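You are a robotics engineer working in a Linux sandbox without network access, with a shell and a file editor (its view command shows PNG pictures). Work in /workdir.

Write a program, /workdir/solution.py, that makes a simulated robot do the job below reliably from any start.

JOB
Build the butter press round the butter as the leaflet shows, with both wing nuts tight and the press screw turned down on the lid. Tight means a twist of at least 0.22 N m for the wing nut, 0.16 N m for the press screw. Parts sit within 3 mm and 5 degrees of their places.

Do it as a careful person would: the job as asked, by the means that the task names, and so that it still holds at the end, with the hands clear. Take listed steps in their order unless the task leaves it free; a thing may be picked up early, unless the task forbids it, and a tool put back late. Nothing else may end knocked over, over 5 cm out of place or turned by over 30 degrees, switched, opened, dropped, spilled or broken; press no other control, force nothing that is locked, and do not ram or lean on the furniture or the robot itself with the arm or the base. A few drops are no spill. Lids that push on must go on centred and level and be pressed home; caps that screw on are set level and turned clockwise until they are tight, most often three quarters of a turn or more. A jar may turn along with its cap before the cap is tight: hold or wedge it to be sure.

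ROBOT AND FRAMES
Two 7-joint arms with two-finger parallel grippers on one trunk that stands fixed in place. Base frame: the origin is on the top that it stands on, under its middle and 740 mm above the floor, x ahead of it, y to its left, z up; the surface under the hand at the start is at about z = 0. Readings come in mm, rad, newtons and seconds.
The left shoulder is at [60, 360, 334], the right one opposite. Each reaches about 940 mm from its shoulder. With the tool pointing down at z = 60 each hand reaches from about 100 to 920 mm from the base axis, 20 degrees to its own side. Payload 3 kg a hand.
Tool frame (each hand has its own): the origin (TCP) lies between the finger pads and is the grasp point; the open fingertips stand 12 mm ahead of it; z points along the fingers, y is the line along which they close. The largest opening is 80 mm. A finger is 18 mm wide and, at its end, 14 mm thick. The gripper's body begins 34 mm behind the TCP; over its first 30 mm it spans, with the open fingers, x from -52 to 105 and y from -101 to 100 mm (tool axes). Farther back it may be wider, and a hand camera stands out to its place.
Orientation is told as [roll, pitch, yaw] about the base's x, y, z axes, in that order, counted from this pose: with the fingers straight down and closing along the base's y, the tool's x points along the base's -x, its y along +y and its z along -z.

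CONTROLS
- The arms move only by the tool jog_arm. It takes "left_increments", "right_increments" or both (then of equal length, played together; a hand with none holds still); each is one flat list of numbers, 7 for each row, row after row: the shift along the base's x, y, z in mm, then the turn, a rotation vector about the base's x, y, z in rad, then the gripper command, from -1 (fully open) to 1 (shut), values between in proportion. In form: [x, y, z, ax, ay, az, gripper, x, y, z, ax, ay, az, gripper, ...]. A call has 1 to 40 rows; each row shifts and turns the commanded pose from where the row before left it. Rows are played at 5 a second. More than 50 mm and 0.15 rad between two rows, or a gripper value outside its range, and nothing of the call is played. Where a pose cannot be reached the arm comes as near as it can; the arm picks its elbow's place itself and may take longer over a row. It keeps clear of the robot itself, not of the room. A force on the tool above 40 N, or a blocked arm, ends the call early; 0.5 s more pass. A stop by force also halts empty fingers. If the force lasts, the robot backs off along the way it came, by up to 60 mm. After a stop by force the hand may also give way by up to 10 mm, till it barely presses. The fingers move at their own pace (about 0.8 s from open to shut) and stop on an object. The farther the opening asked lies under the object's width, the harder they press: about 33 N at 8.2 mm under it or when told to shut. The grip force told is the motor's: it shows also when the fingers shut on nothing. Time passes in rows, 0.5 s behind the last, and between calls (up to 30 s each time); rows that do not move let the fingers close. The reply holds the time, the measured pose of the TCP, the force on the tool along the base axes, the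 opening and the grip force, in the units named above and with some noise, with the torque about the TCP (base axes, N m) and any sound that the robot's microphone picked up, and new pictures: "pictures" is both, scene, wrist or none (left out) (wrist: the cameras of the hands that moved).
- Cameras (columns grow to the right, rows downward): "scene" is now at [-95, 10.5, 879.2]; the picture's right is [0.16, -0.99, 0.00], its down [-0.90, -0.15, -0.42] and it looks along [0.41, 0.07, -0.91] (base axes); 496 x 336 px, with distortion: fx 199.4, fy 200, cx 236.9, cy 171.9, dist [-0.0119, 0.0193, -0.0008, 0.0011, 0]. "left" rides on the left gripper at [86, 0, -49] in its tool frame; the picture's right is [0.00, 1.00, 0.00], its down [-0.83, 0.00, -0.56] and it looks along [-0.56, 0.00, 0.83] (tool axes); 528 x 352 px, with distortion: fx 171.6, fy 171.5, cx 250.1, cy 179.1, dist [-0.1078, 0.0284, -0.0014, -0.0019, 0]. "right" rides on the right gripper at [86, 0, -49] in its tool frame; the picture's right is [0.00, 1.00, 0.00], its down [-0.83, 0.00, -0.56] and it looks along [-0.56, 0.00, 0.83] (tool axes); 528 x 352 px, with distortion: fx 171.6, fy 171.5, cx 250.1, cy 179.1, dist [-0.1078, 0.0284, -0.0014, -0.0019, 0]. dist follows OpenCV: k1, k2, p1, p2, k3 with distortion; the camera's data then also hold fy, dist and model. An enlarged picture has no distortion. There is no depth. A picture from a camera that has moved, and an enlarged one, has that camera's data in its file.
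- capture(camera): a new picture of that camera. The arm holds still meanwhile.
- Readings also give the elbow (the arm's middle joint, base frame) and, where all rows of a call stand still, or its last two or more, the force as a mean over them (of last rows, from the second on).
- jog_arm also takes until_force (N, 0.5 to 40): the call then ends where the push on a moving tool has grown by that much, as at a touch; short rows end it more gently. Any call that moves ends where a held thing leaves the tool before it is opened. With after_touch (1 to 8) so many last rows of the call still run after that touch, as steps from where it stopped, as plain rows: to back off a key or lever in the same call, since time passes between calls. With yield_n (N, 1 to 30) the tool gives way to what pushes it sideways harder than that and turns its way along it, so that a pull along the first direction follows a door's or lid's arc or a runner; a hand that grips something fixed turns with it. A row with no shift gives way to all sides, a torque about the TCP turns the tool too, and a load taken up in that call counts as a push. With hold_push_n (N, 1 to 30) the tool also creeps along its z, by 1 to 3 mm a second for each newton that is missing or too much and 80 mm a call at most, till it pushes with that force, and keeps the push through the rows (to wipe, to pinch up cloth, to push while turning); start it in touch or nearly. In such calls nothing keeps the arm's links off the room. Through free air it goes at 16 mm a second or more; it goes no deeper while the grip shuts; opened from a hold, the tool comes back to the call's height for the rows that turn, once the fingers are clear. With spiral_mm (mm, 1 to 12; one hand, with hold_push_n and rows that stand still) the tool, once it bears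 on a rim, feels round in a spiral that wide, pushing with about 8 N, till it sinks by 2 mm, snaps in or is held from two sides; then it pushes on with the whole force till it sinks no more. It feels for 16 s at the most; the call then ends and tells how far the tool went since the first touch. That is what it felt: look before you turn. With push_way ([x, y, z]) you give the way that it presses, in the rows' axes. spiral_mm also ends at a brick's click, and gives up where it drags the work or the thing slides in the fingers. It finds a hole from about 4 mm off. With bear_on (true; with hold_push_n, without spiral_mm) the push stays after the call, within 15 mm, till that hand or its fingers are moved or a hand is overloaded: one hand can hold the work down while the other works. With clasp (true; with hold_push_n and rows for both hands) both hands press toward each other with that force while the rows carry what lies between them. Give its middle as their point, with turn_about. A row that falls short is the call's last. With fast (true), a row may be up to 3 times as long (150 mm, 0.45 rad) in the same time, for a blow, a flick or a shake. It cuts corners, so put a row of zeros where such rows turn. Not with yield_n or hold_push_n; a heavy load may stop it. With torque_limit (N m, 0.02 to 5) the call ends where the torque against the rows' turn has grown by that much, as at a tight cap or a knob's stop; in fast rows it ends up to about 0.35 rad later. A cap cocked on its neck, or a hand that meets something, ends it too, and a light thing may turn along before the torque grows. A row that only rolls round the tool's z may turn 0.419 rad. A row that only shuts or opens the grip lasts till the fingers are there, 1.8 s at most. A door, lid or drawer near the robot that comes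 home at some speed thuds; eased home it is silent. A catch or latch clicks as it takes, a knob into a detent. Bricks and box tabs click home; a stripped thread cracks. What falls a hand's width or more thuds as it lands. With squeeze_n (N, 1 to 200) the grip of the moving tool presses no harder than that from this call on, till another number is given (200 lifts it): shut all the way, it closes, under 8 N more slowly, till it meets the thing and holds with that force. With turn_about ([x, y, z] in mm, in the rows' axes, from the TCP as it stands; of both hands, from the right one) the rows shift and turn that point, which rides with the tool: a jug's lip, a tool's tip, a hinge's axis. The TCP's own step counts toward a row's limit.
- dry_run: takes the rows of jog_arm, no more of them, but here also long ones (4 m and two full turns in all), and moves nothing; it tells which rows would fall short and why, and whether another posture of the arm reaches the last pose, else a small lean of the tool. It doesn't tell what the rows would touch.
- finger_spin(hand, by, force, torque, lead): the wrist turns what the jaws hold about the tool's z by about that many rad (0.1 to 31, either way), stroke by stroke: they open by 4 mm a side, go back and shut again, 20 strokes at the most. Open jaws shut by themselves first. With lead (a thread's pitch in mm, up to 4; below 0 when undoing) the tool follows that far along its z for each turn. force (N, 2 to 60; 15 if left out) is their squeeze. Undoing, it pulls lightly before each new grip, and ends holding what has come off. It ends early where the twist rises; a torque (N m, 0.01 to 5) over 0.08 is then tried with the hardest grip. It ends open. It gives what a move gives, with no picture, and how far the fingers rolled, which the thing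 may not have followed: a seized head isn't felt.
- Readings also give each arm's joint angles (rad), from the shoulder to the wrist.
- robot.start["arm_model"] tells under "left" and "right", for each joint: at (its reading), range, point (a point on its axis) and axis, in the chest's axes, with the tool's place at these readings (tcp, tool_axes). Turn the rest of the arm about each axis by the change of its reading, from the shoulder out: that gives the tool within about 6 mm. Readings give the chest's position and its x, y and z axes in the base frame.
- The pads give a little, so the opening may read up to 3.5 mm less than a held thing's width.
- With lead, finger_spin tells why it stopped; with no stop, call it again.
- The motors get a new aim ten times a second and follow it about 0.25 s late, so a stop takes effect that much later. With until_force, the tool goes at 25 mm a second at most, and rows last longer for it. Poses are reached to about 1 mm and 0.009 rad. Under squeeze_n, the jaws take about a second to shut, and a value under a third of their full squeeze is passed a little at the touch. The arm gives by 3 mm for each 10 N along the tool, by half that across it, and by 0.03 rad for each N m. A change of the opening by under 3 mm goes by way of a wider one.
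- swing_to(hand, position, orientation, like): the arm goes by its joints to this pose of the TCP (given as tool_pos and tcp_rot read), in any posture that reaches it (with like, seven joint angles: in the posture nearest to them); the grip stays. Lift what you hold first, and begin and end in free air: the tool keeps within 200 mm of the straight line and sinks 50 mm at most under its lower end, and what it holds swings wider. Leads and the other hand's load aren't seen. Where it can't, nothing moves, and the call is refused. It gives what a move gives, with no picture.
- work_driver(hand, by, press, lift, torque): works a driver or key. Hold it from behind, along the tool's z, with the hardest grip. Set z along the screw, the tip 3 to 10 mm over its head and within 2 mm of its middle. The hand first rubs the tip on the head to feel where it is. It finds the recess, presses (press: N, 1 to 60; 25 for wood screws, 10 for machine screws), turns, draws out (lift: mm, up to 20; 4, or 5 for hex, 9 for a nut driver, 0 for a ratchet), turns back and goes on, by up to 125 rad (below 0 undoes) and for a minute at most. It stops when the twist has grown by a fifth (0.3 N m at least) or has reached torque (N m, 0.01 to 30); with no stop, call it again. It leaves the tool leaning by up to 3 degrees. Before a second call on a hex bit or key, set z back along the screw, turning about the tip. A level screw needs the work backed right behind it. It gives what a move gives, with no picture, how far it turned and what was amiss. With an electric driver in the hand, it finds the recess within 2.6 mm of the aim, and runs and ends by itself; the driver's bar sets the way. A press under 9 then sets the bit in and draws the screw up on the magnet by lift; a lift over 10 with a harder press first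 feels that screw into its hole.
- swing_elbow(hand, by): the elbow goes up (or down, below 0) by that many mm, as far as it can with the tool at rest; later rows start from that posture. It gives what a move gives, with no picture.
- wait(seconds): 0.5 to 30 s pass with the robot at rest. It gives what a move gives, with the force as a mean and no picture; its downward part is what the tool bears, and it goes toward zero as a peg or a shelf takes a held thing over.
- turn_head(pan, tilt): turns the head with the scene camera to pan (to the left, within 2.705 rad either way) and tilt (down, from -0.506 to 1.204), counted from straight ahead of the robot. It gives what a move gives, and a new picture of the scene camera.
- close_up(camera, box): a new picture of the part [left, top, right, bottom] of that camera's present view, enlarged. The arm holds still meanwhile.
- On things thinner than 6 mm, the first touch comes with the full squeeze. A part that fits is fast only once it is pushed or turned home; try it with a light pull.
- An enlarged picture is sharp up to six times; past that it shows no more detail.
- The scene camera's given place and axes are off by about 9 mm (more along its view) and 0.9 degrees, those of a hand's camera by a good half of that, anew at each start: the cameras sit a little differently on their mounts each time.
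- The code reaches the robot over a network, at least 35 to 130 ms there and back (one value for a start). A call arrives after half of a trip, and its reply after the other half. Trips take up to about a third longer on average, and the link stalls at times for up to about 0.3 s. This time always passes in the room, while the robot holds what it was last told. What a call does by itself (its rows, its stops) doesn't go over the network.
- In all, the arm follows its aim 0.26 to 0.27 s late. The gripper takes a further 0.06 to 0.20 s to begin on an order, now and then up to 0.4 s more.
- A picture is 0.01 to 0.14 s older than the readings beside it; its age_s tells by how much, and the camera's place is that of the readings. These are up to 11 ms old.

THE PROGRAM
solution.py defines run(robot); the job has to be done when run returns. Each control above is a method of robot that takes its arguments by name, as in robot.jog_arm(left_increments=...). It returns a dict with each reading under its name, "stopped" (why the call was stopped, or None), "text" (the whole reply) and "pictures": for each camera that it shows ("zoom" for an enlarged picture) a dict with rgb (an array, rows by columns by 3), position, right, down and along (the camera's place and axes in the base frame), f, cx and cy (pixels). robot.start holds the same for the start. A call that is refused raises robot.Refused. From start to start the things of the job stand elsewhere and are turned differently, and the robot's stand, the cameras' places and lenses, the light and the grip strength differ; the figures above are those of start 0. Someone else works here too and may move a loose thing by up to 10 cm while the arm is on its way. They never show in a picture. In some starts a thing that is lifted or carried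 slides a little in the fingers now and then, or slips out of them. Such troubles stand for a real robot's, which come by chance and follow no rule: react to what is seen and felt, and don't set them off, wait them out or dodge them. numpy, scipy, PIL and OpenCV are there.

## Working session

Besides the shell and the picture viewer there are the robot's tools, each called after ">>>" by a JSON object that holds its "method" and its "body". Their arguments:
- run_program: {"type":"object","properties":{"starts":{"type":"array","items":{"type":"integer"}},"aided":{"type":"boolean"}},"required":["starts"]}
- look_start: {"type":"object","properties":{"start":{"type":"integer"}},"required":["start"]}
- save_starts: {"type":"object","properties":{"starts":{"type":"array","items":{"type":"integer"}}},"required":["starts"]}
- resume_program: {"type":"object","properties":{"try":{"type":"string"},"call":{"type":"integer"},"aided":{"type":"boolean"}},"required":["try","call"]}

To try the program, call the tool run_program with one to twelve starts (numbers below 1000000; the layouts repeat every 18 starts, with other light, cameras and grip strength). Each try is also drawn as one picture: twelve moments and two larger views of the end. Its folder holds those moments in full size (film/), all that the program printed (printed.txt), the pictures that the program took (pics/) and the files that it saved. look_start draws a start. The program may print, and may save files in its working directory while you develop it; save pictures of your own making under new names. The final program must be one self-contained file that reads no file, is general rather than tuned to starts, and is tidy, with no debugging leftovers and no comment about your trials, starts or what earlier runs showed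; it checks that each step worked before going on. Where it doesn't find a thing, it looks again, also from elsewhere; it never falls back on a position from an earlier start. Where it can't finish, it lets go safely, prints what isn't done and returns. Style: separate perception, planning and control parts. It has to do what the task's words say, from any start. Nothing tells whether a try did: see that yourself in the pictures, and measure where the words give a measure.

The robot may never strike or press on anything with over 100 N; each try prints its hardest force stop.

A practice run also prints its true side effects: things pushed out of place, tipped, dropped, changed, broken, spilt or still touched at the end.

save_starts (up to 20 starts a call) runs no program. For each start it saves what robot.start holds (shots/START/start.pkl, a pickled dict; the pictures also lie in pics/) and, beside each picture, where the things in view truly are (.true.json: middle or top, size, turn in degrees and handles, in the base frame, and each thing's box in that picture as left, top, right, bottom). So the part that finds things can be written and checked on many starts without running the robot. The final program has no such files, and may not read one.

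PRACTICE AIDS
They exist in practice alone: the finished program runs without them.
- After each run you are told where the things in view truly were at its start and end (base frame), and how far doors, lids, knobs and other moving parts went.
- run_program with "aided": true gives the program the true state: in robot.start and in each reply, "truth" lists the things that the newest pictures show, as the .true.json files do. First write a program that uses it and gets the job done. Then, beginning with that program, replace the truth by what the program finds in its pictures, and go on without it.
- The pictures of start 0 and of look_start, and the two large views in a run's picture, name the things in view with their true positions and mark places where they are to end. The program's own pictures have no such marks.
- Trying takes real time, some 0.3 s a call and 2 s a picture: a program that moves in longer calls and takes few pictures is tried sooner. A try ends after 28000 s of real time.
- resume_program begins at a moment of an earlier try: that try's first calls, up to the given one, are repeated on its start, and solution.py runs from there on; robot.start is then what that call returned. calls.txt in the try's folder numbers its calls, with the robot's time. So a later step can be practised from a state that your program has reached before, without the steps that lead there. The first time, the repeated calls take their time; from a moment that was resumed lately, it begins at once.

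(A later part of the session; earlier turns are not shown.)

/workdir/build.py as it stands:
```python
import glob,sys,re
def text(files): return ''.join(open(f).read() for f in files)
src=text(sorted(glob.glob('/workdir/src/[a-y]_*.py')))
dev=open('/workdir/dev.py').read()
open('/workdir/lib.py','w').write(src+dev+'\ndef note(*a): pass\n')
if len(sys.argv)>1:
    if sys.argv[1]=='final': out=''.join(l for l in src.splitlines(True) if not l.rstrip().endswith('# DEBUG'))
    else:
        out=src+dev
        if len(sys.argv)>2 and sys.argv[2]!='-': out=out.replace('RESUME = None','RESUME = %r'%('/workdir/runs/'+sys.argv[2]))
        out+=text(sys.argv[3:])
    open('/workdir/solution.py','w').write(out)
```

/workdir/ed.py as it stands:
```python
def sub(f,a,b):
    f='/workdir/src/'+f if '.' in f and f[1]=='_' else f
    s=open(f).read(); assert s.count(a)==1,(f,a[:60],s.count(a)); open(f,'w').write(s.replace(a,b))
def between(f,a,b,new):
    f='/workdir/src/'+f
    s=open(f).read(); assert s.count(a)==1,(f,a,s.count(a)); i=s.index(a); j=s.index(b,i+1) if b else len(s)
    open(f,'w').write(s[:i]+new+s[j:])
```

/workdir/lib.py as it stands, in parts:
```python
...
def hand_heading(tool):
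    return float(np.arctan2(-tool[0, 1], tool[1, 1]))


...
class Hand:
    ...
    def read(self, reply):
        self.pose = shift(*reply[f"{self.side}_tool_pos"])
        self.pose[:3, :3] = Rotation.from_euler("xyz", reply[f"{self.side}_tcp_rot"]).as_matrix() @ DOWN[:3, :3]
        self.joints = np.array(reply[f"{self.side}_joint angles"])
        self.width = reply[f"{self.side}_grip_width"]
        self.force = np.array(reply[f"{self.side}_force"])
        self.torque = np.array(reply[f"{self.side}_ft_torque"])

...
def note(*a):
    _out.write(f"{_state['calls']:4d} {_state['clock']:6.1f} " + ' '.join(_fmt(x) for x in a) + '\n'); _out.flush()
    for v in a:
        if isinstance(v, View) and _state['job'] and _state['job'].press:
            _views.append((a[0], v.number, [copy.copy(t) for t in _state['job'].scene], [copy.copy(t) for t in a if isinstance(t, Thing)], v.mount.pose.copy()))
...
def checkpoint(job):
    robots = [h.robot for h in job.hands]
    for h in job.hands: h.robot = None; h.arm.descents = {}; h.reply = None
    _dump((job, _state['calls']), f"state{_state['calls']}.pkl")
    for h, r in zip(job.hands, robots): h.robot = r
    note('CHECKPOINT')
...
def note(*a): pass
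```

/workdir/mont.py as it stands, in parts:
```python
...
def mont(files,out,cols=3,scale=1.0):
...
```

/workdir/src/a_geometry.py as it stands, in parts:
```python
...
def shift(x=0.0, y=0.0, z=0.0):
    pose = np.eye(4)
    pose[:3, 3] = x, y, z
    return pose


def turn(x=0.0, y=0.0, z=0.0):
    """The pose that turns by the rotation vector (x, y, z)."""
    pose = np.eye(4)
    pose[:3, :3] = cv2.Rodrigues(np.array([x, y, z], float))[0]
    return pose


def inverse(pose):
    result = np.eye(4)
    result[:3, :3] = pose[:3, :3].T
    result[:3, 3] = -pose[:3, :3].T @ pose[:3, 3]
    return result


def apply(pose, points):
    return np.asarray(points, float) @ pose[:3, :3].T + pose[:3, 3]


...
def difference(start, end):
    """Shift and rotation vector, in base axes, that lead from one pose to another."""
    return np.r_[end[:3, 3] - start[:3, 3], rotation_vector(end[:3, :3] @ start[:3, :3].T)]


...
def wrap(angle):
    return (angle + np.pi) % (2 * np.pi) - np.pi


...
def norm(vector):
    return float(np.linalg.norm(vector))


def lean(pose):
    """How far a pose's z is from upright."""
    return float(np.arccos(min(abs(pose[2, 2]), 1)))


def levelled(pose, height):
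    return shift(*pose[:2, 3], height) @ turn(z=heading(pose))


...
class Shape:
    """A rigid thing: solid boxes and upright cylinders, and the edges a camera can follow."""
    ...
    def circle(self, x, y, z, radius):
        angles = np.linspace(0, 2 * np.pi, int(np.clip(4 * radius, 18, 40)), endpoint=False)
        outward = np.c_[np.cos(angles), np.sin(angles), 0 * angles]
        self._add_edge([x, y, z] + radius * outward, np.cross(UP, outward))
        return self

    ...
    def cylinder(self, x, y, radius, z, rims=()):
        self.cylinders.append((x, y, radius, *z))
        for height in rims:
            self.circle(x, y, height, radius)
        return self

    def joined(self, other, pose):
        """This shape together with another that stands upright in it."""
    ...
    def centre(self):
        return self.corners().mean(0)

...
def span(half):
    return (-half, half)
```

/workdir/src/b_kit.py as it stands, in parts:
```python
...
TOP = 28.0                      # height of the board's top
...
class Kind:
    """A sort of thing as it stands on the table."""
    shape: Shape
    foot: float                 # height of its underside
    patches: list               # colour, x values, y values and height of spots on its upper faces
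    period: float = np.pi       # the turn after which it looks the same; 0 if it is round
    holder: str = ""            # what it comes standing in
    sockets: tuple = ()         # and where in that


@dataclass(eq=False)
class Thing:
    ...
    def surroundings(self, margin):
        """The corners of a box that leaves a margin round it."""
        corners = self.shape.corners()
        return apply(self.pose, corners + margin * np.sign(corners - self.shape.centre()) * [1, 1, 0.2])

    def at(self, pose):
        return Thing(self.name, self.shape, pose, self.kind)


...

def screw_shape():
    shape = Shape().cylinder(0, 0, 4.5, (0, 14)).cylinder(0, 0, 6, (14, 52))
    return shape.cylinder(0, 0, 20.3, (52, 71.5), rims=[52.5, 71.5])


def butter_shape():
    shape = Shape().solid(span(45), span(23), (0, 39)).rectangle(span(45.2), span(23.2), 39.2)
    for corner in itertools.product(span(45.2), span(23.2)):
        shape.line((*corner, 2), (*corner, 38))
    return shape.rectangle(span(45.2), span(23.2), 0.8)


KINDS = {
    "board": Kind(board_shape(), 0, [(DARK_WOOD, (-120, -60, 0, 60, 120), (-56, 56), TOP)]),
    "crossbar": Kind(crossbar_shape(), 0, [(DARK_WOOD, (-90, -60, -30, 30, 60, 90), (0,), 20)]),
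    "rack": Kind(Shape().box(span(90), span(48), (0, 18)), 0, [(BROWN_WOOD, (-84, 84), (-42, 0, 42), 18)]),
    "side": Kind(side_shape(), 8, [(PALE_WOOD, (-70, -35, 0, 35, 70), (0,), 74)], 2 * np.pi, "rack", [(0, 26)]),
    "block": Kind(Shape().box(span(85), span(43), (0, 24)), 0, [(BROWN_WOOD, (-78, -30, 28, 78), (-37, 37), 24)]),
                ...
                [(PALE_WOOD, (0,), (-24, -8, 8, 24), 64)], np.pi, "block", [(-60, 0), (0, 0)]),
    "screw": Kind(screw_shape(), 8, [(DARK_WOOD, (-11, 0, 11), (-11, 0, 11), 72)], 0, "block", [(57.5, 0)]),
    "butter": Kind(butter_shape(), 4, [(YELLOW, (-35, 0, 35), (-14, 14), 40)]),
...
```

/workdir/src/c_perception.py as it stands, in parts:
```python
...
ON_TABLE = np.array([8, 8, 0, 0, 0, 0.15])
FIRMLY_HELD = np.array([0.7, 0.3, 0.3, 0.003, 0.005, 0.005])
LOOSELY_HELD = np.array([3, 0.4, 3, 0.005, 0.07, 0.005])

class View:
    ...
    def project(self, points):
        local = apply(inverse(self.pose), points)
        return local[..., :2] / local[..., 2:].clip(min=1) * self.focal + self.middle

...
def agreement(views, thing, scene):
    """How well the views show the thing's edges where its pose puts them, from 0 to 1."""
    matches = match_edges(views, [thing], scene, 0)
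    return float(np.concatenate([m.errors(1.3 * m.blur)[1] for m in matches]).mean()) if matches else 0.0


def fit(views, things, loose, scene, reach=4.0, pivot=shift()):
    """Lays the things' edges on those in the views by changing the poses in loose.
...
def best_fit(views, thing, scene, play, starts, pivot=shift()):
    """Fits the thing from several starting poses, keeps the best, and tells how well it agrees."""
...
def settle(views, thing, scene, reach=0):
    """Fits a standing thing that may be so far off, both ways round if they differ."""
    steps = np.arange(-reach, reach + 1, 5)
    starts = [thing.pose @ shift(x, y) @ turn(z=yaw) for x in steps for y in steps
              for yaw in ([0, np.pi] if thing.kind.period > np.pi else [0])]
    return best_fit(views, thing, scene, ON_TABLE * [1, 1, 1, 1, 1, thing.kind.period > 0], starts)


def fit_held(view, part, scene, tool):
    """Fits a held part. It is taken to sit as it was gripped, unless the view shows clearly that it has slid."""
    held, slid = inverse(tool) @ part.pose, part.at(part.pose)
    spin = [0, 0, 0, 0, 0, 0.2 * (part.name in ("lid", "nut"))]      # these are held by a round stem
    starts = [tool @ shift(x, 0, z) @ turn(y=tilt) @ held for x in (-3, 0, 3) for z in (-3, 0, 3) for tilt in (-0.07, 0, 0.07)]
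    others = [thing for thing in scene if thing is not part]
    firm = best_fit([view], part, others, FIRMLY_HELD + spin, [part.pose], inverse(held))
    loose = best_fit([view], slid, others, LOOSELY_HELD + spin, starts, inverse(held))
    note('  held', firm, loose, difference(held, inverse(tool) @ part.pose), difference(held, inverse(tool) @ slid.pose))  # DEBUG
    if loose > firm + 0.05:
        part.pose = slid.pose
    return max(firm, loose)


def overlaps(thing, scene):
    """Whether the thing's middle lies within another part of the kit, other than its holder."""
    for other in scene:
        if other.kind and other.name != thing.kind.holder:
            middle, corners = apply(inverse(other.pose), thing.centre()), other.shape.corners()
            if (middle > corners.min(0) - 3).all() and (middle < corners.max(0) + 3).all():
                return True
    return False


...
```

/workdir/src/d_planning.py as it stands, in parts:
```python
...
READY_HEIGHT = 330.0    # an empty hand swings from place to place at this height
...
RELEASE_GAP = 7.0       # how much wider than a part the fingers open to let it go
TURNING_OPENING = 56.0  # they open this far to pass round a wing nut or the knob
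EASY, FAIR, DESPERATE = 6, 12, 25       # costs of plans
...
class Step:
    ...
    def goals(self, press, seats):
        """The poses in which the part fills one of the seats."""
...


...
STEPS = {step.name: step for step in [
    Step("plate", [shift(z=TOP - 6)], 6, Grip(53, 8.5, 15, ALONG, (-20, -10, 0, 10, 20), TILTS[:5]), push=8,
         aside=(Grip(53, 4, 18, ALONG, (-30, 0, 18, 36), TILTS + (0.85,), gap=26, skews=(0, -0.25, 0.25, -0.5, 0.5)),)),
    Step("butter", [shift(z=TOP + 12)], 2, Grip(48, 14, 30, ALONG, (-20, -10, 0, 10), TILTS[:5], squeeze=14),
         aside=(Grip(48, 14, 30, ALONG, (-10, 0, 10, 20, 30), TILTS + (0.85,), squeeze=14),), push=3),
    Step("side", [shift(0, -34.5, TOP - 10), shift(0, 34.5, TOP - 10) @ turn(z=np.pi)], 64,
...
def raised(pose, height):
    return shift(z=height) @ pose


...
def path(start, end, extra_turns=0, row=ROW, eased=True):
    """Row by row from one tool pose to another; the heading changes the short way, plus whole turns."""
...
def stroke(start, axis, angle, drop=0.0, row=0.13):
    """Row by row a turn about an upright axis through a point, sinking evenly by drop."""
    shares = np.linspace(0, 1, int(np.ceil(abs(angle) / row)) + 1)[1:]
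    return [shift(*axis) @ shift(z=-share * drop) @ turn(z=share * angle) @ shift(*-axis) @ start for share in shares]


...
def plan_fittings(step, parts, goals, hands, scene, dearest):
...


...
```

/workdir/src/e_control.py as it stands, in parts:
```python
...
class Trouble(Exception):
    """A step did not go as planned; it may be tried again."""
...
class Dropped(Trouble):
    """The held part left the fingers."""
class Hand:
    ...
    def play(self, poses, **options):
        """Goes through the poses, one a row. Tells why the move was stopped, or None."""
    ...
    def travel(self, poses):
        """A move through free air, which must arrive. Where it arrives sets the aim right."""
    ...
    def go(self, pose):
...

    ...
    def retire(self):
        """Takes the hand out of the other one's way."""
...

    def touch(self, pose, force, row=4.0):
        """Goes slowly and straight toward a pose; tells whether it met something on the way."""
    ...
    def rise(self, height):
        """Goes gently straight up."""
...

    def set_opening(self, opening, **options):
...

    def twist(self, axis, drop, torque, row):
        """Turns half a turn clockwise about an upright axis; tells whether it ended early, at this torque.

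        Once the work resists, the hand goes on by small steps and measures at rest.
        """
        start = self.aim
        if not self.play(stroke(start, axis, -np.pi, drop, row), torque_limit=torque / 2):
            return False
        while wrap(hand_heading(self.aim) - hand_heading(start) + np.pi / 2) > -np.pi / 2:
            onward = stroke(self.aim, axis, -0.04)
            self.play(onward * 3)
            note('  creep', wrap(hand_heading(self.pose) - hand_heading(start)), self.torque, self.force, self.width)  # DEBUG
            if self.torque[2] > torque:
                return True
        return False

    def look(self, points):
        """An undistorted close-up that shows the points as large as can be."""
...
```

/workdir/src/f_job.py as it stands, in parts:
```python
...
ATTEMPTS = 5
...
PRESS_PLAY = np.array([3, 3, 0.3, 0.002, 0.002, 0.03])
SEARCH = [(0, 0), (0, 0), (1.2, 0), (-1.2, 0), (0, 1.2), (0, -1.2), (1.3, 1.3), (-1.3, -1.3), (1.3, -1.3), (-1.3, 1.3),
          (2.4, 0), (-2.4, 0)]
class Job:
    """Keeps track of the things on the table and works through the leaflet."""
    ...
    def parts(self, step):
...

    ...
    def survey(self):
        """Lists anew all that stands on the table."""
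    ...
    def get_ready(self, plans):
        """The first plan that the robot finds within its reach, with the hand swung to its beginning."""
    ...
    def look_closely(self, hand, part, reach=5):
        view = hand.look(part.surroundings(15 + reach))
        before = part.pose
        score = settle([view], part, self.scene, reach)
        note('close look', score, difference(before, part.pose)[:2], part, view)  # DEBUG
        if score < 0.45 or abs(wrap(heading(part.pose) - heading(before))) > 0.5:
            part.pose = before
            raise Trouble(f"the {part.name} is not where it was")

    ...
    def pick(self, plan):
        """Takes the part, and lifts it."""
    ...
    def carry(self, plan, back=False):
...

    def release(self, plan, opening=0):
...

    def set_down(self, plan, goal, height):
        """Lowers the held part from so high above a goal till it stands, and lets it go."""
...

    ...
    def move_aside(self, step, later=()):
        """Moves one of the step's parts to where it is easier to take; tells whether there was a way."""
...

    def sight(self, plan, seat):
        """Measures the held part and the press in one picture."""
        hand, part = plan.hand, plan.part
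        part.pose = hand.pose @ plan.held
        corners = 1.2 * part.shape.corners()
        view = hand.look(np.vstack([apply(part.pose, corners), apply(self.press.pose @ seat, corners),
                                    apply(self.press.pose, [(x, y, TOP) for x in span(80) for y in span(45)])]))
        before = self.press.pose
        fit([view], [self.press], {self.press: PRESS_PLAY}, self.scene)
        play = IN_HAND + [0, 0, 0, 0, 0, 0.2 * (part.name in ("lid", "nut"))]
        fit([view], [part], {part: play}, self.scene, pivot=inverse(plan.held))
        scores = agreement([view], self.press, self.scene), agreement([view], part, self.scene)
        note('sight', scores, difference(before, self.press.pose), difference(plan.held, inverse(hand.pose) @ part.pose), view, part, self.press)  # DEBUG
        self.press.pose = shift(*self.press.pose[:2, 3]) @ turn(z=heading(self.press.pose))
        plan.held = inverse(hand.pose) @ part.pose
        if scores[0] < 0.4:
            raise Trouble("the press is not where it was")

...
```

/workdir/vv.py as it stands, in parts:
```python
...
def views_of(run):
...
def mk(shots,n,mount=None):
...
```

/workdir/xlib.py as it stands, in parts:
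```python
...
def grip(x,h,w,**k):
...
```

View /workdir/tmp/a.png

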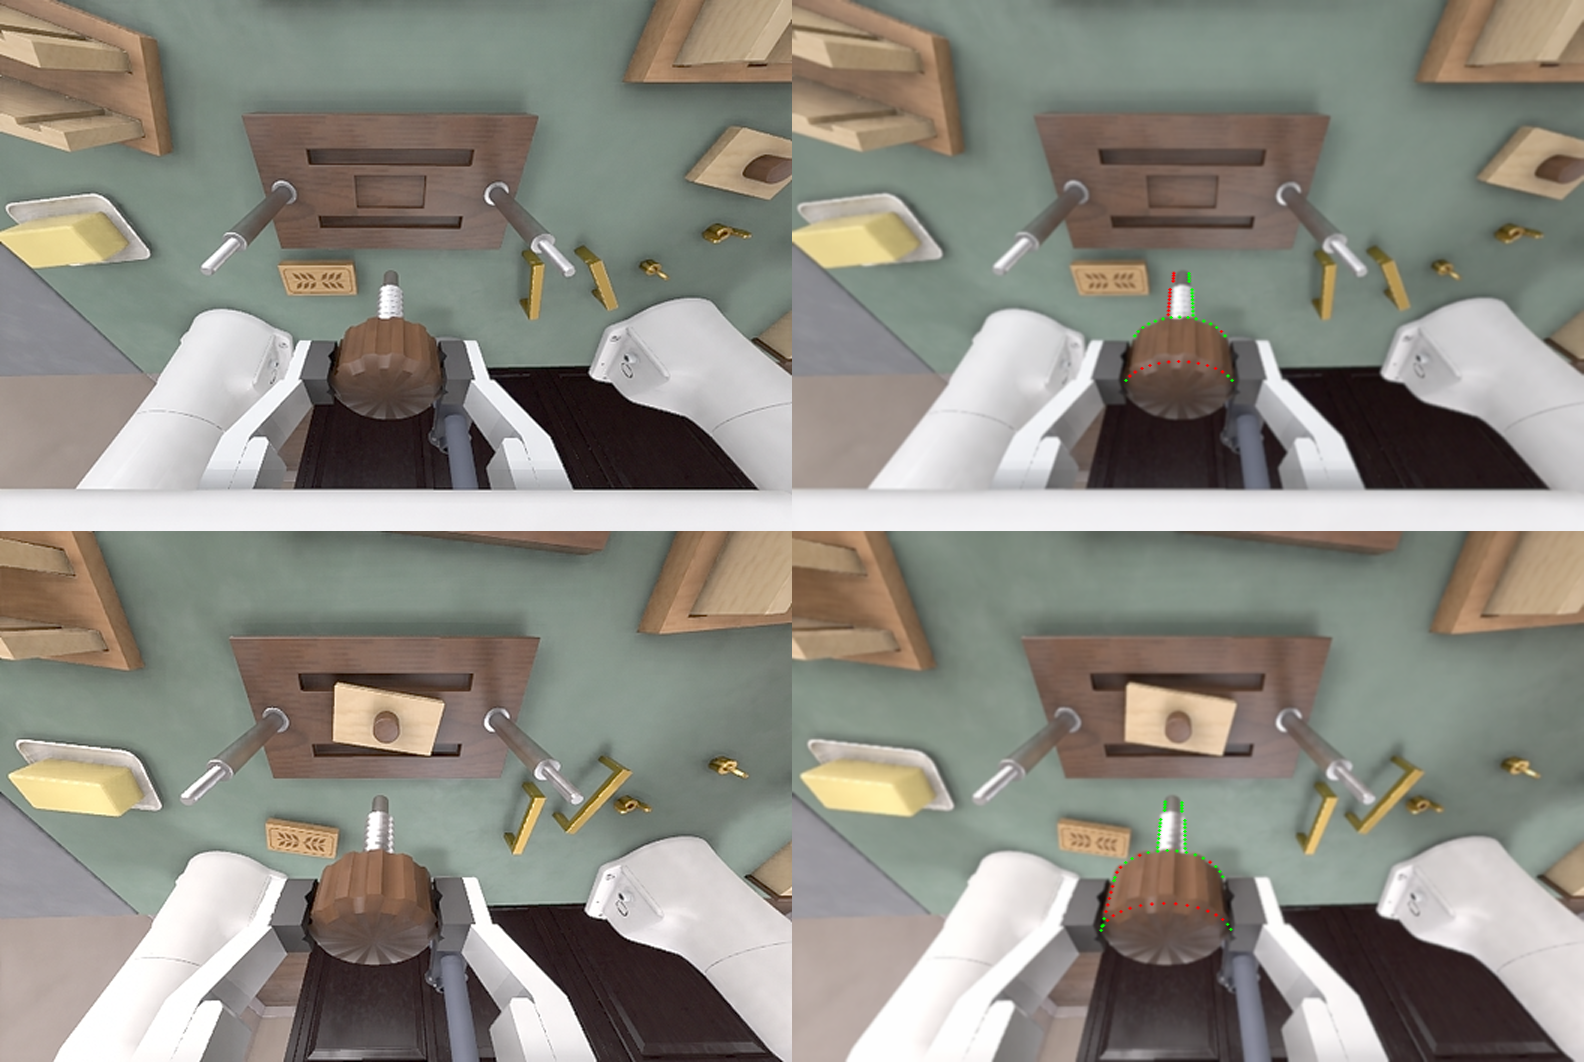

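```bash
cd /workdir && cat > t11.py <<'E'
from vv import *
D=[]
for st in range(100,112):
    shots,views=views_of(f'025_start{st}')
    for tag,n,scene,things,mount in views:
        if things and things[0].name=='screw' and tag in('INHAND','close look'):
            s=shots[n]; t=[t for t in s['truth'] if t['name']=='press screw']
            if t: D.append((tag,mk(shots,n,mount),things[0],[x for x in scene if x.name!='screw'],t[0],s['pose']))
def shape(r,lo,hi,tip):
    sh=Shape().cylinder(0,0,4.5,(0,14),rims=[tip]).cylinder(0,0,6,(14,52),rims=[14]); sh.cylinder(0,0,r,(lo,hi),rims=[lo,hi]); sh.centre=lambda:np.array([0,0,36.]); return sh
for r,lo,hi,tip in [(20.3,52.5,71.5,0),(20.3,52,70,0),(20.3,52,72,0),(20.3,54,70,0),(20.3,54,72,0),(21,52,72,0),(21,54,70,0),(19.8,52,72,0),(20.3,53,71,1),(20.7,53,71,.5)]:
    out={'INHAND':[],'close look':[]}
    for tag,v,p,sc,t,T in D:
        q=Thing('screw',shape(r,lo,hi,tip),p.pose,KINDS['screw'])
        if tag=='INHAND':
            held=inverse(T)@p.pose; s=best_fit([v],q,sc,np.array([.5,.5,.3,.003,.04,.005]),[T@turn(y=a)@held for a in(-.05,0,.05)],inverse(held))
        else: s=settle([v],q,sc,5)
        out[tag].append((s,norm((q.centre()-t['centre'])[:2]),abs(np.degrees(lean(q.pose))-t['tilt'])))
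    print(r,lo,hi,tip,{k:(np.mean(x,0).round(2),np.min(x,0)[0].round(2),np.max(x,0)[1].round(1)) for k,x in out.items()})
E
OMP_NUM_THREADS=1 python t11.py | sed 's/np.float64//g; s/array//g'
```

```text
20.3 52.5 71.5 0 {'INHAND': (([0.5 , 1.54, 1.78]), (0.42), (3.1)), 'close look': (([0.47, 1.77, 1.  ]), (0.4), (4.1))}
20.3 52 70 0 {'INHAND': (([0.55, 1.33, 1.54]), (0.48), (2.5)), 'close look': (([0.48, 0.87, 1.  ]), (0.4), (2.4))}
20.3 52 72 0 {'INHAND': (([0.49, 1.63, 2.47]), (0.41), (3.3)), 'close look': (([0.46, 2.07, 1.  ]), (0.39), (4.3))}
20.3 54 70 0 {'INHAND': (([0.6 , 1.32, 1.6 ]), (0.5), (2.4)), 'close look': (([0.5, 1.1, 1. ]), (0.41), (2.7))}
20.3 54 72 0 {'INHAND': (([0.51, 1.23, 2.12]), (0.42), (2.9)), 'close look': (([0.49, 1.95, 1.  ]), (0.42), (3.6))}
21 52 72 0 {'INHAND': (([0.47, 1.4 , 2.25]), (0.42), (3.0)), 'close look': (([0.4 , 1.38, 1.  ]), (0.32), (2.8))}
21 54 70 0 {'INHAND': (([0.57, 1.37, 1.41]), (0.48), (2.7)), 'close look': (([0.5 , 0.92, 1.  ]), (0.41), (2.3))}
19.8 52 72 0 {'INHAND': (([0.51, 1.67, 2.27]), (0.41), (3.3)), 'close look': (([0.45, 1.94, 1.  ]), (0.38), (4.3))}
20.3 53 71 1 {'INHAND': (([0.53, 1.6 , 1.91]), (0.47), (3.3)), 'close look': (([0.48, 1.34, 1.  ]), (0.41), (2.7))}
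20.7 53 71 0.5 {'INHAND': (([0.51, 1.55, 1.55]), (0.44), (3.1)), 'close look': (([0.48, 1.07, 1.  ]), (0.42), (2.8))}
```

```bash
cd /workdir && cat > t12.py <<'E'
exec(open('t11.py').read().split('for r,lo')[0])
ims=[]
sel=[d for d in D if d[4]['tilt']==0]
for tag,v,p,sc,t,T in [d for d in sel if d[0]=='INHAND'][:2]+[d for d in sel if d[0]!='INHAND'][:2]:
    pose=shift(*np.subtract(t['centre'],[0,0,36]))
    S=3 if tag!='INHAND' else 4
    im=cv2.resize(((cv2.GaussianBlur(v.image,(0,0),.1)/255)**.7*255).astype(np.uint8)[...,::-1],None,fx=S,fy=S,interpolation=cv2.INTER_CUBIC).copy()
    a=np.linspace(0,6.28,60)
    for z,r,c in (0,4.5,(0,0,255)),(14,6,(0,255,0)),(52,20.3,(0,0,255)),(56,20.3,(0,255,255)),(68,20.3,(255,255,0)),(72,20.3,(255,0,0)):
        for q in v.project(apply(pose,np.c_[r*np.cos(a),r*np.sin(a),0*a+z])): cv2.circle(im,tuple(((q+.5)*S).astype(int)),1,c,-1)
    c=(v.project(apply(pose,[[0,0,55.]]))[0]*S).astype(int); w=380; im=cv2.copyMakeBorder(im,w,w,w,w,0); ims.append(im[c[1]:c[1]+2*w,c[0]:c[0]+2*w]); print(t)
mont(ims,'tmp/a.png',2)
E
python t12.py
```

```text
{'name': 'press screw', 'centre': [270.0, 69.0, 194.0], 'size': [42.0, 41.0, 72.0], 'yaw': -105.0, 'tilt': 0, 'foot_top_z': [158.0, 231.0]}
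{'name': 'press screw', 'centre': [342.0, 80.0, 194.0], 'size': [42.0, 41.0, 72.0], 'yaw': -89.0, 'tilt': 0, 'foot_top_z': [158.0, 230.0]}
{'name': 'press screw', 'centre': [451.0, -310.0, 44.0], 'size': [42.0, 41.0, 72.0], 'yaw': -95.0, 'tilt': 0, 'foot_top_z': [8.0, 80.0]}
{'name': 'press screw', 'centre': [451.0, -310.0, 44.0], 'size': [42.0, 41.0, 72.0], 'yaw': -95.0, 'tilt': 0, 'foot_top_z': [8.0, 80.0]}
```

View /workdir/tmp/a.png

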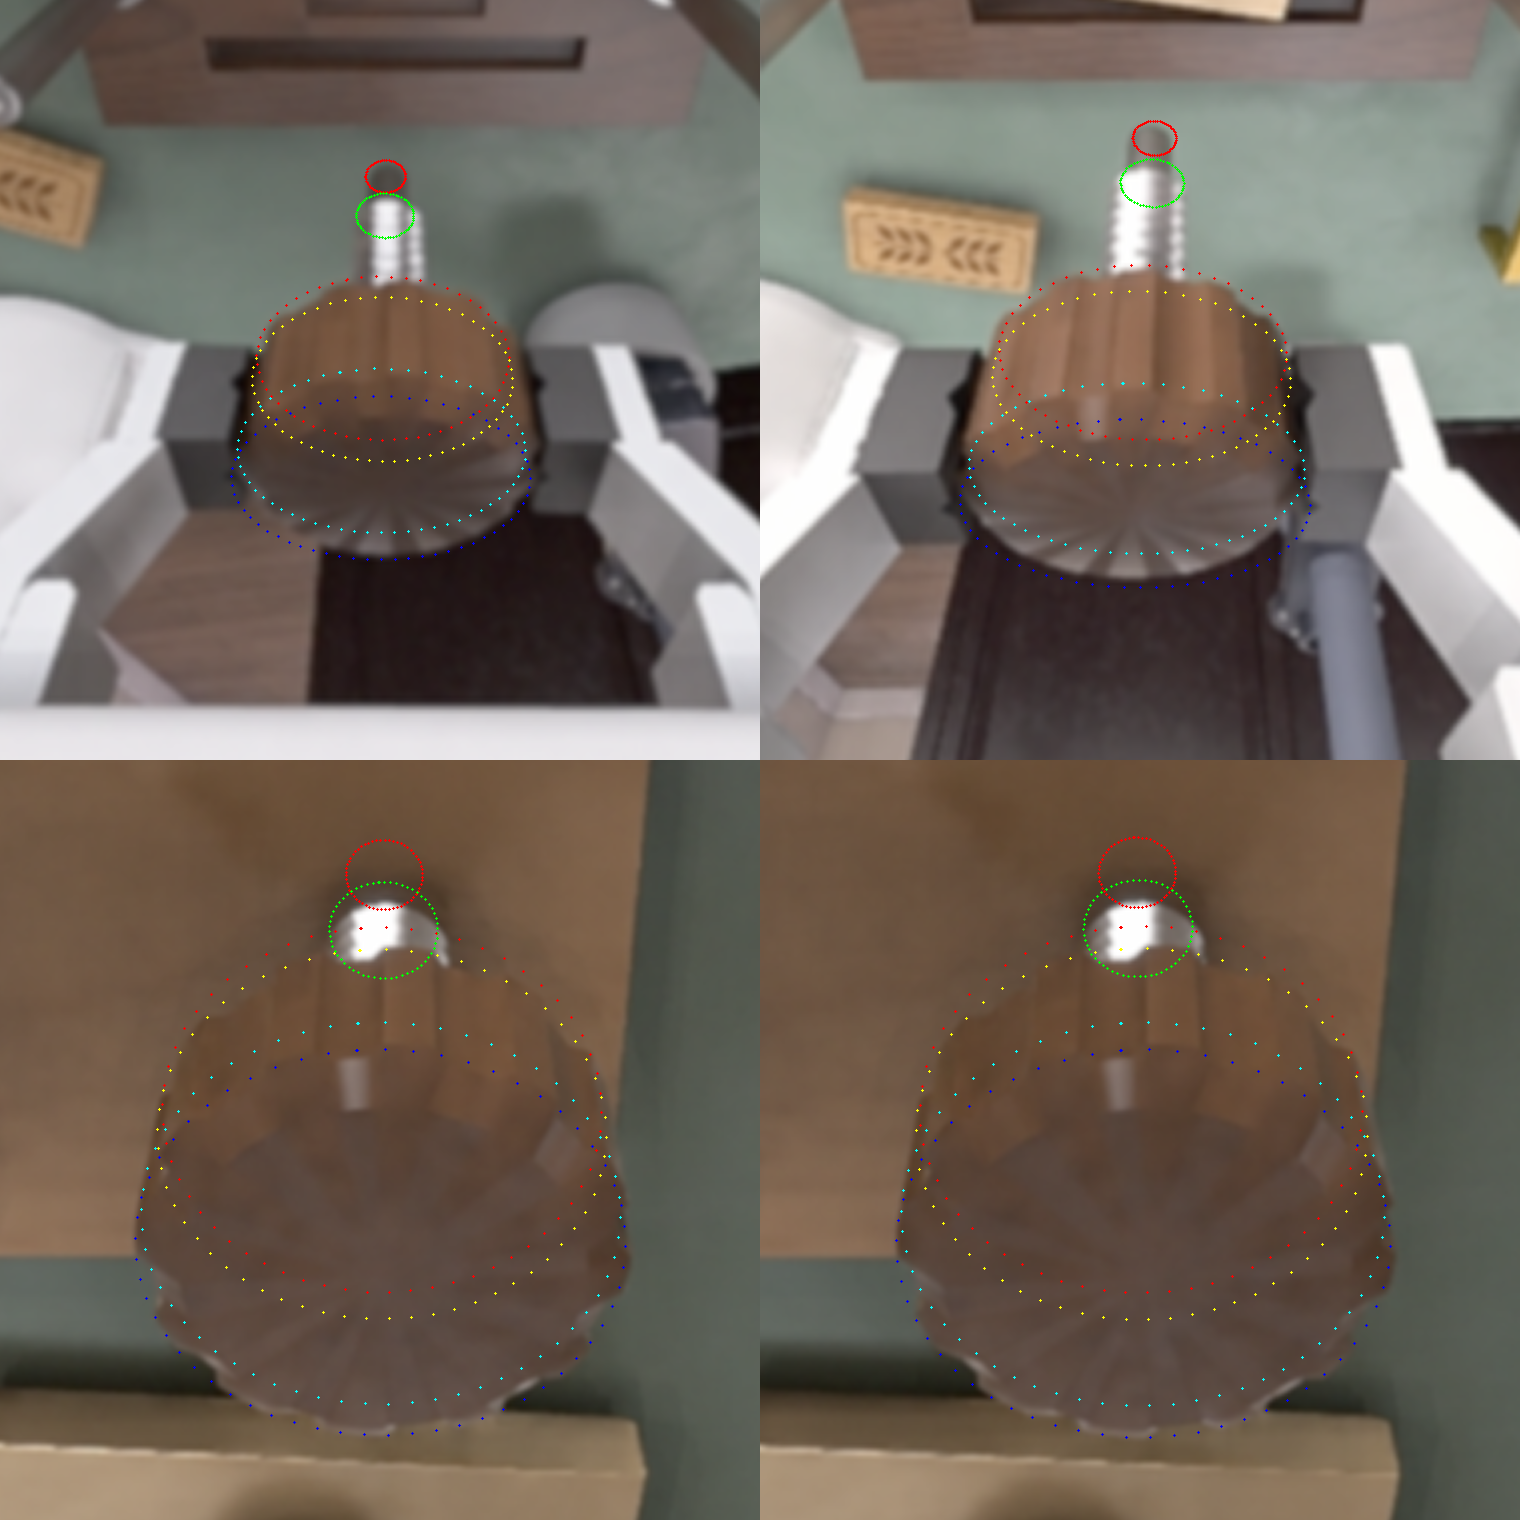

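```bash
cd /workdir && python - <<'E'
from ed import *
K='b_kit.py'
between(K,'''def screw_shape():''','''def butter_shape''','''def screw_shape():
    shape = Shape().cylinder(0, 0, 4.5, (0, 14), rims=[0]).cylinder(0, 0, 6, (14, 54.5))
    return shape.cylinder(0, 0, 20.5, (54.5, 70.3), rims=[54.5, 70.3])


''')
sub(K,'''    sockets: tuple = ()         # and where in that
''','''    sockets: tuple = ()         # and where in that
    faintest: float = 0.45      # the least that its edges agree with a close view of it
''')
sub(K,'''(-11, 0, 11), (-11, 0, 11), 72)], 0, "block", [(57.5, 0)]),''','''(-11, 0, 11), (-11, 0, 11), 72)], 0, "block", [(57.5, 0)], 0.3),''')
P='c_perception.py'
between(P,'''def fit_held(''','''def overlaps(''','''def fit_held(view, part, scene, tool, evidence):
    """Fits a held part. It is taken to sit as it was gripped, unless a slid pose agrees better by so much."""
    held, slid = inverse(tool) @ part.pose, part.at(part.pose)
    spin = [0, 0, 0, 0, 0, 0.2 * (part.name in ("lid", "nut"))]      # these are held by a round stem
    starts = [tool @ shift(z=z) @ turn(y=tilt) @ held for z in (0, 4) for tilt in (-0.07, 0, 0.07)]
    others = [thing for thing in scene if thing is not part]
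    firm = best_fit([view], part, others, FIRMLY_HELD + spin, [part.pose], inverse(held))
    loose = best_fit([view], slid, others, LOOSELY_HELD + spin, starts, inverse(held))
    if loose > firm + .06: note('  held', firm, loose, loose > firm + evidence, difference(held, inverse(tool) @ slid.pose))  # DEBUG
    if loose > firm + evidence:
        part.pose = slid.pose
    return max(firm, loose)


''')
sub(P,'''FIRMLY_HELD = np.array([0.7, 0.3, 0.3, 0.003, 0.005, 0.005])
LOOSELY_HELD = np.array([3, 0.4, 3, 0.005, 0.07, 0.005])''','''FIRMLY_HELD = np.array([0.7, 0.4, 0.3, 0.003, 0.005, 0.005])
LOOSELY_HELD = np.array([0.4, 0.4, 3, 0.003, 0.07, 0.005])''')
J='f_job.py'
sub(J,"if score < 0.45 or","if score < part.kind.faintest or")
between(J,'''    def sight(''',None,'''    def sight(self, plan, seat, gripped, evidence):
        """Measures the held part and the press in one picture."""
        hand, part = plan.hand, plan.part
        part.pose = hand.pose @ gripped
        view = hand.look(np.vstack([part.surroundings(8), part.at(self.press.pose @ seat).surroundings(8),
                                    apply(self.press.pose, [(x, y, TOP) for x in span(80) for y in span(45)])]))
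        before = self.press.pose  # DEBUG
        self.check_press(view)
        score = fit_held(view, part, self.scene, hand.pose, evidence)
        note('sight', score, difference(before, self.press.pose)[:2], difference(gripped, inverse(hand.pose) @ part.pose), view, part)  # DEBUG
        plan.held = inverse(hand.pose) @ part.pose

    def check_press(self, view):
        before = self.press.pose
        fit([view], [self.press], {self.press: PRESS_PLAY}, self.scene)
        score = agreement([view], self.press, self.scene)
        if score < .6: note('  press', score, view, self.press)  # DEBUG
        self.press.pose = levelled(self.press.pose, 0) if score > 0.35 else before
        if score <= 0.35:
            raise Trouble("the press is not where it was")

    def push_home(self, step, hand, home):
        """Lowers the held part from above its seat; tells whether it got there."""
        hand.go(raised(home, step.entry + 5))
        if step.entry > step.lead_in and hand.touch(raised(home, step.lead_in + 3), 4):
            note('insert early', difference(home, hand.pose), hand.force)  # DEBUG
            return False
        if not hand.touch(raised(home, step.lead_in - 5), step.push, row=1.5):
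            hand.touch(raised(home, -6), step.push, row=3)
        if step.thread + 1.2 < (hand.pose - home)[2, 3] < step.lead_in - 1:
            hand.touch(raised(home, -6), 1.5 * step.push, row=1.5)
        note('insert', difference(home, hand.pose), hand.force, hand.torque)  # DEBUG
        return (hand.pose - home)[2, 3] < step.thread + 1.8

    def insert(self, plan, seat):
        """Tries the part on its seat, and if it catches, a little beside it."""
        hand, step, gripped = plan.hand, plan.step, plan.held
        for offset, evidence in zip(SEARCH, itertools.cycle([0.11, 0.04])):
            self.sight(plan, seat, gripped, evidence)
            home = self.press.pose @ shift(*offset) @ seat @ inverse(plan.held)
            if self.push_home(step, hand, home):
                return
            hand.travel(path(hand.aim, raised(home, plan.hover), row=(8, 0.1)))
        raise Trouble(f"the {step.name} does not go in")

    def tighten(self, plan, seat):
        """Turns a threaded part down, half a turn to each grip, till it holds its torque."""
        hand, step = plan.hand, plan.step
        axis, lowest = (self.press.pose @ seat)[:3, 3], self.press.pose @ seat @ plan.grasp
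        for _ in range(int(2 * (step.thread + 5) / step.pitch) + 4):
            gap = (hand.pose @ plan.held)[2, 3] - axis[2]
            upright = lean(hand.aim) < 0.01
            tight = hand.twist(axis, step.pitch / 2 + 0.4, step.torque, 0.3 if upright and gap > 1 + step.pitch else 0.1)
            gap = (hand.pose @ plan.held)[2, 3] - axis[2]
            note('turn', tight, (hand.pose @ plan.held)[:3, 3] - axis, hand.force, hand.torque[2], hand.width)  # DEBUG
            if tight:
                return
            hand.set_opening(TURNING_OPENING)
            start = raised(lowest, max(gap, 1))
            hand.go(turn_about(axis, -np.pi) @ start)
            hand.travel(stroke(hand.aim, axis, np.pi, row=0.4))
            hand.set_opening(0)
            plan.held = inverse(hand.pose) @ shift(z=gap) @ self.press.pose @ seat
            if hand.width < plan.grip.width - 5:
                raise Dropped(f"the {step.name} came off")
        raise Trouble(f"the {step.name} does not get tight")

    def verify(self, plan, seat):
        hand, part = plan.hand, plan.part
        view = hand.look(self.press.surroundings(0))
        self.check_press(view)
        part.pose = self.press.pose @ seat
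        fit([view], [part], {part: np.array([3, 3, 3, 0.05, 0.05, 0.05])}, self.scene)
        note('verify', agreement([view], part, self.scene), difference(seat, inverse(self.press.pose) @ part.pose), view, part, self.press)  # DEBUG

    def choose(self, step):
        """A plan for the next part of a step; where there is no fair one, the part is moved aside first."""
        for dearest in FAIR, FAIR, FAIR, FAIR, DESPERATE:
            plan = self.get_ready(plan_fittings(step, self.parts(step), self.goals(step), self.hands, self.scene, dearest))
            if plan:
                return plan
            if dearest == FAIR and not self.move_aside(step):
                break
        plan = self.get_ready(plan_fittings(step, self.parts(step), self.goals(step), self.hands, self.scene, DESPERATE))
        if not plan:
            raise Trouble(f"no hand can bring the {step.name} to its place")
        return plan

    def fit_part(self, step):
        plan = self.choose(step)
        seat = inverse(self.press.pose) @ plan.goal
        self.pick(plan)
        self.carry(plan)
        self.insert(plan, seat)
        if step.thread:
            self.tighten(plan, seat)
        self.release(plan, TURNING_OPENING if step.thread else 0)
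        self.verify(plan, seat)
        self.things.remove(plan.part)
        self.press.shape = self.press.shape.joined(plan.part.shape, seat)
        seats = self.open_seats[step.name]
        del seats[int(np.argmin([norm((other - seat)[:3, 3]) for other in seats]))]

    # ---- Working through the leaflet ----

    def put_back(self, plan):
        """Takes a held part back along the way that it came."""
        hand, way = plan.hand, plan.crossing
        nearest = int(np.argmin([norm(difference(hand.aim, pose) * [1, 1, 0.3, 100, 100, 100]) for pose in way]))
        hand.rise(max((way[nearest] - hand.aim)[2, 3], 1))
        hand.travel(path(hand.aim, way[nearest]) + way[nearest::-1])
        self.set_down(plan, plan.origin, plan.grip.depth)

    def back_off(self):
        """After trouble: puts a held part back, and frees the fingers."""
        plan, self.plan = self.plan, None
        if plan and plan.held is not None and plan.hand.width > plan.grip.width - 5:
            try:
                return self.put_back(plan)
            except Trouble:
                if plan.held is not None:
                    plan.hand.touch(raised(plan.hand.aim, -(plan.hand.aim @ plan.held)[2, 3] - 5), 4)
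        for hand in self.hands:
            if hand.pose[2, 3] < READY_HEIGHT - 10:
                if hand.opening < hand.width + 2:
                    hand.set_opening(hand.width + RELEASE_GAP)
                hand.play(path(hand.aim, raised(hand.aim, 40), row=(8, 0.1)))

    def persist(self, action, *arguments):
        """Tries an action, and after trouble again with a fresh look over the table."""
        for attempt in range(ATTEMPTS):
            try:
                if attempt and self.press:
                    self.survey()
                return action(*arguments)
            except Trouble as trouble:
                print(f"Trouble: {trouble}.")
                note('TROUBLE', str(trouble), [h.pose[:3, 3] for h in self.hands])  # DEBUG
                if isinstance(trouble, Blocked) and self.plan:
                    self.blocked.add(self.plan.posture)
                self.back_off()
        raise Trouble("it was tried too often")

    def work(self):
        if not self.press:
            self.persist(self.calibrate)
            self.survey()
        for step in STEPS.values():
            if step.name == "butter" and self.open_seats["butter"]:
                self.persist(self.clear_crossbar)
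            while self.open_seats[step.name]:
                checkpoint(self)  # DEBUG
                self.persist(self.fit_part, step)
        for hand in self.hands:
            hand.retire()


def run(robot):
    Job(robot).work()
''')
sub('a_geometry.py','''def inverse(pose):''','''def turn_about(point, angle):
    """The pose that turns about an upright axis through a point."""
    return shift(*point) @ turn(z=angle) @ shift(*-point)


def inverse(pose):''')
sub('d_planning.py','''[shift(*axis) @ shift(z=-share * drop) @ turn(z=share * angle) @ shift(*-axis) @ start for share in shares]''','''[raised(turn_about(axis, share * angle) @ start, -share * drop) for share in shares]''')
E
grep -n "carried" src/*.py; sed -n '/def twist/,/return False$/p' src/e_control.py | head -5
```

```text
src/d_planning.py:209:        """The route carried on through these poses with the least joint motion; joints rest at their ends."""
src/d_planning.py:260:        """The route carried on through waypoints, turning whichever way round the wrist can."""
src/d_planning.py:309:        """The route carried on to a pose: up, across at a clear height, and down; or None."""
src/f_job.py:21:        self.plan = None        # the plan that is being carried out
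    def twist(self, axis, drop, torque, row):
        """Turns half a turn clockwise about an upright axis; tells whether it ended early, at this torque.

        Once the work resists, the hand goes on by small steps and measures at rest.
        """
```

```bash
cd /workdir && python - <<'E'
from ed import *
C='e_control.py'
between(C,'''        while wrap(hand_heading(self.aim)''','''            note('  creep\'''','''        done = np.pi / 2 - wrap(hand_heading(self.aim) - hand_heading(start) + np.pi / 2)
        for _ in np.arange(done, np.pi + 0.25, 0.04):
            self.play(stroke(self.aim, axis, -0.04) * 3)
''')
J='f_job.py'
sub(J,'''            start = raised(lowest, max(gap, 1))
            hand.go(turn_about(axis, -np.pi) @ start)
            hand.travel(stroke(hand.aim, axis, np.pi, row=0.4))
''','''            end = turn_about(axis, -np.pi) @ raised(lowest, max(gap, 1))
            hand.travel(path(hand.aim, end) + stroke(end, axis, np.pi, row=0.4))
''')
sub(J,"lean(hand.aim) < 0.01","lean(hand.aim) < 0.02")
sub(J,'''        if step.thread:
            self.tighten(plan, seat)
''','''        if step.thread:
            self.plan = None
            self.tighten(plan, seat)
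''')
E
python build.py dev -
```

```text
(no output)
```

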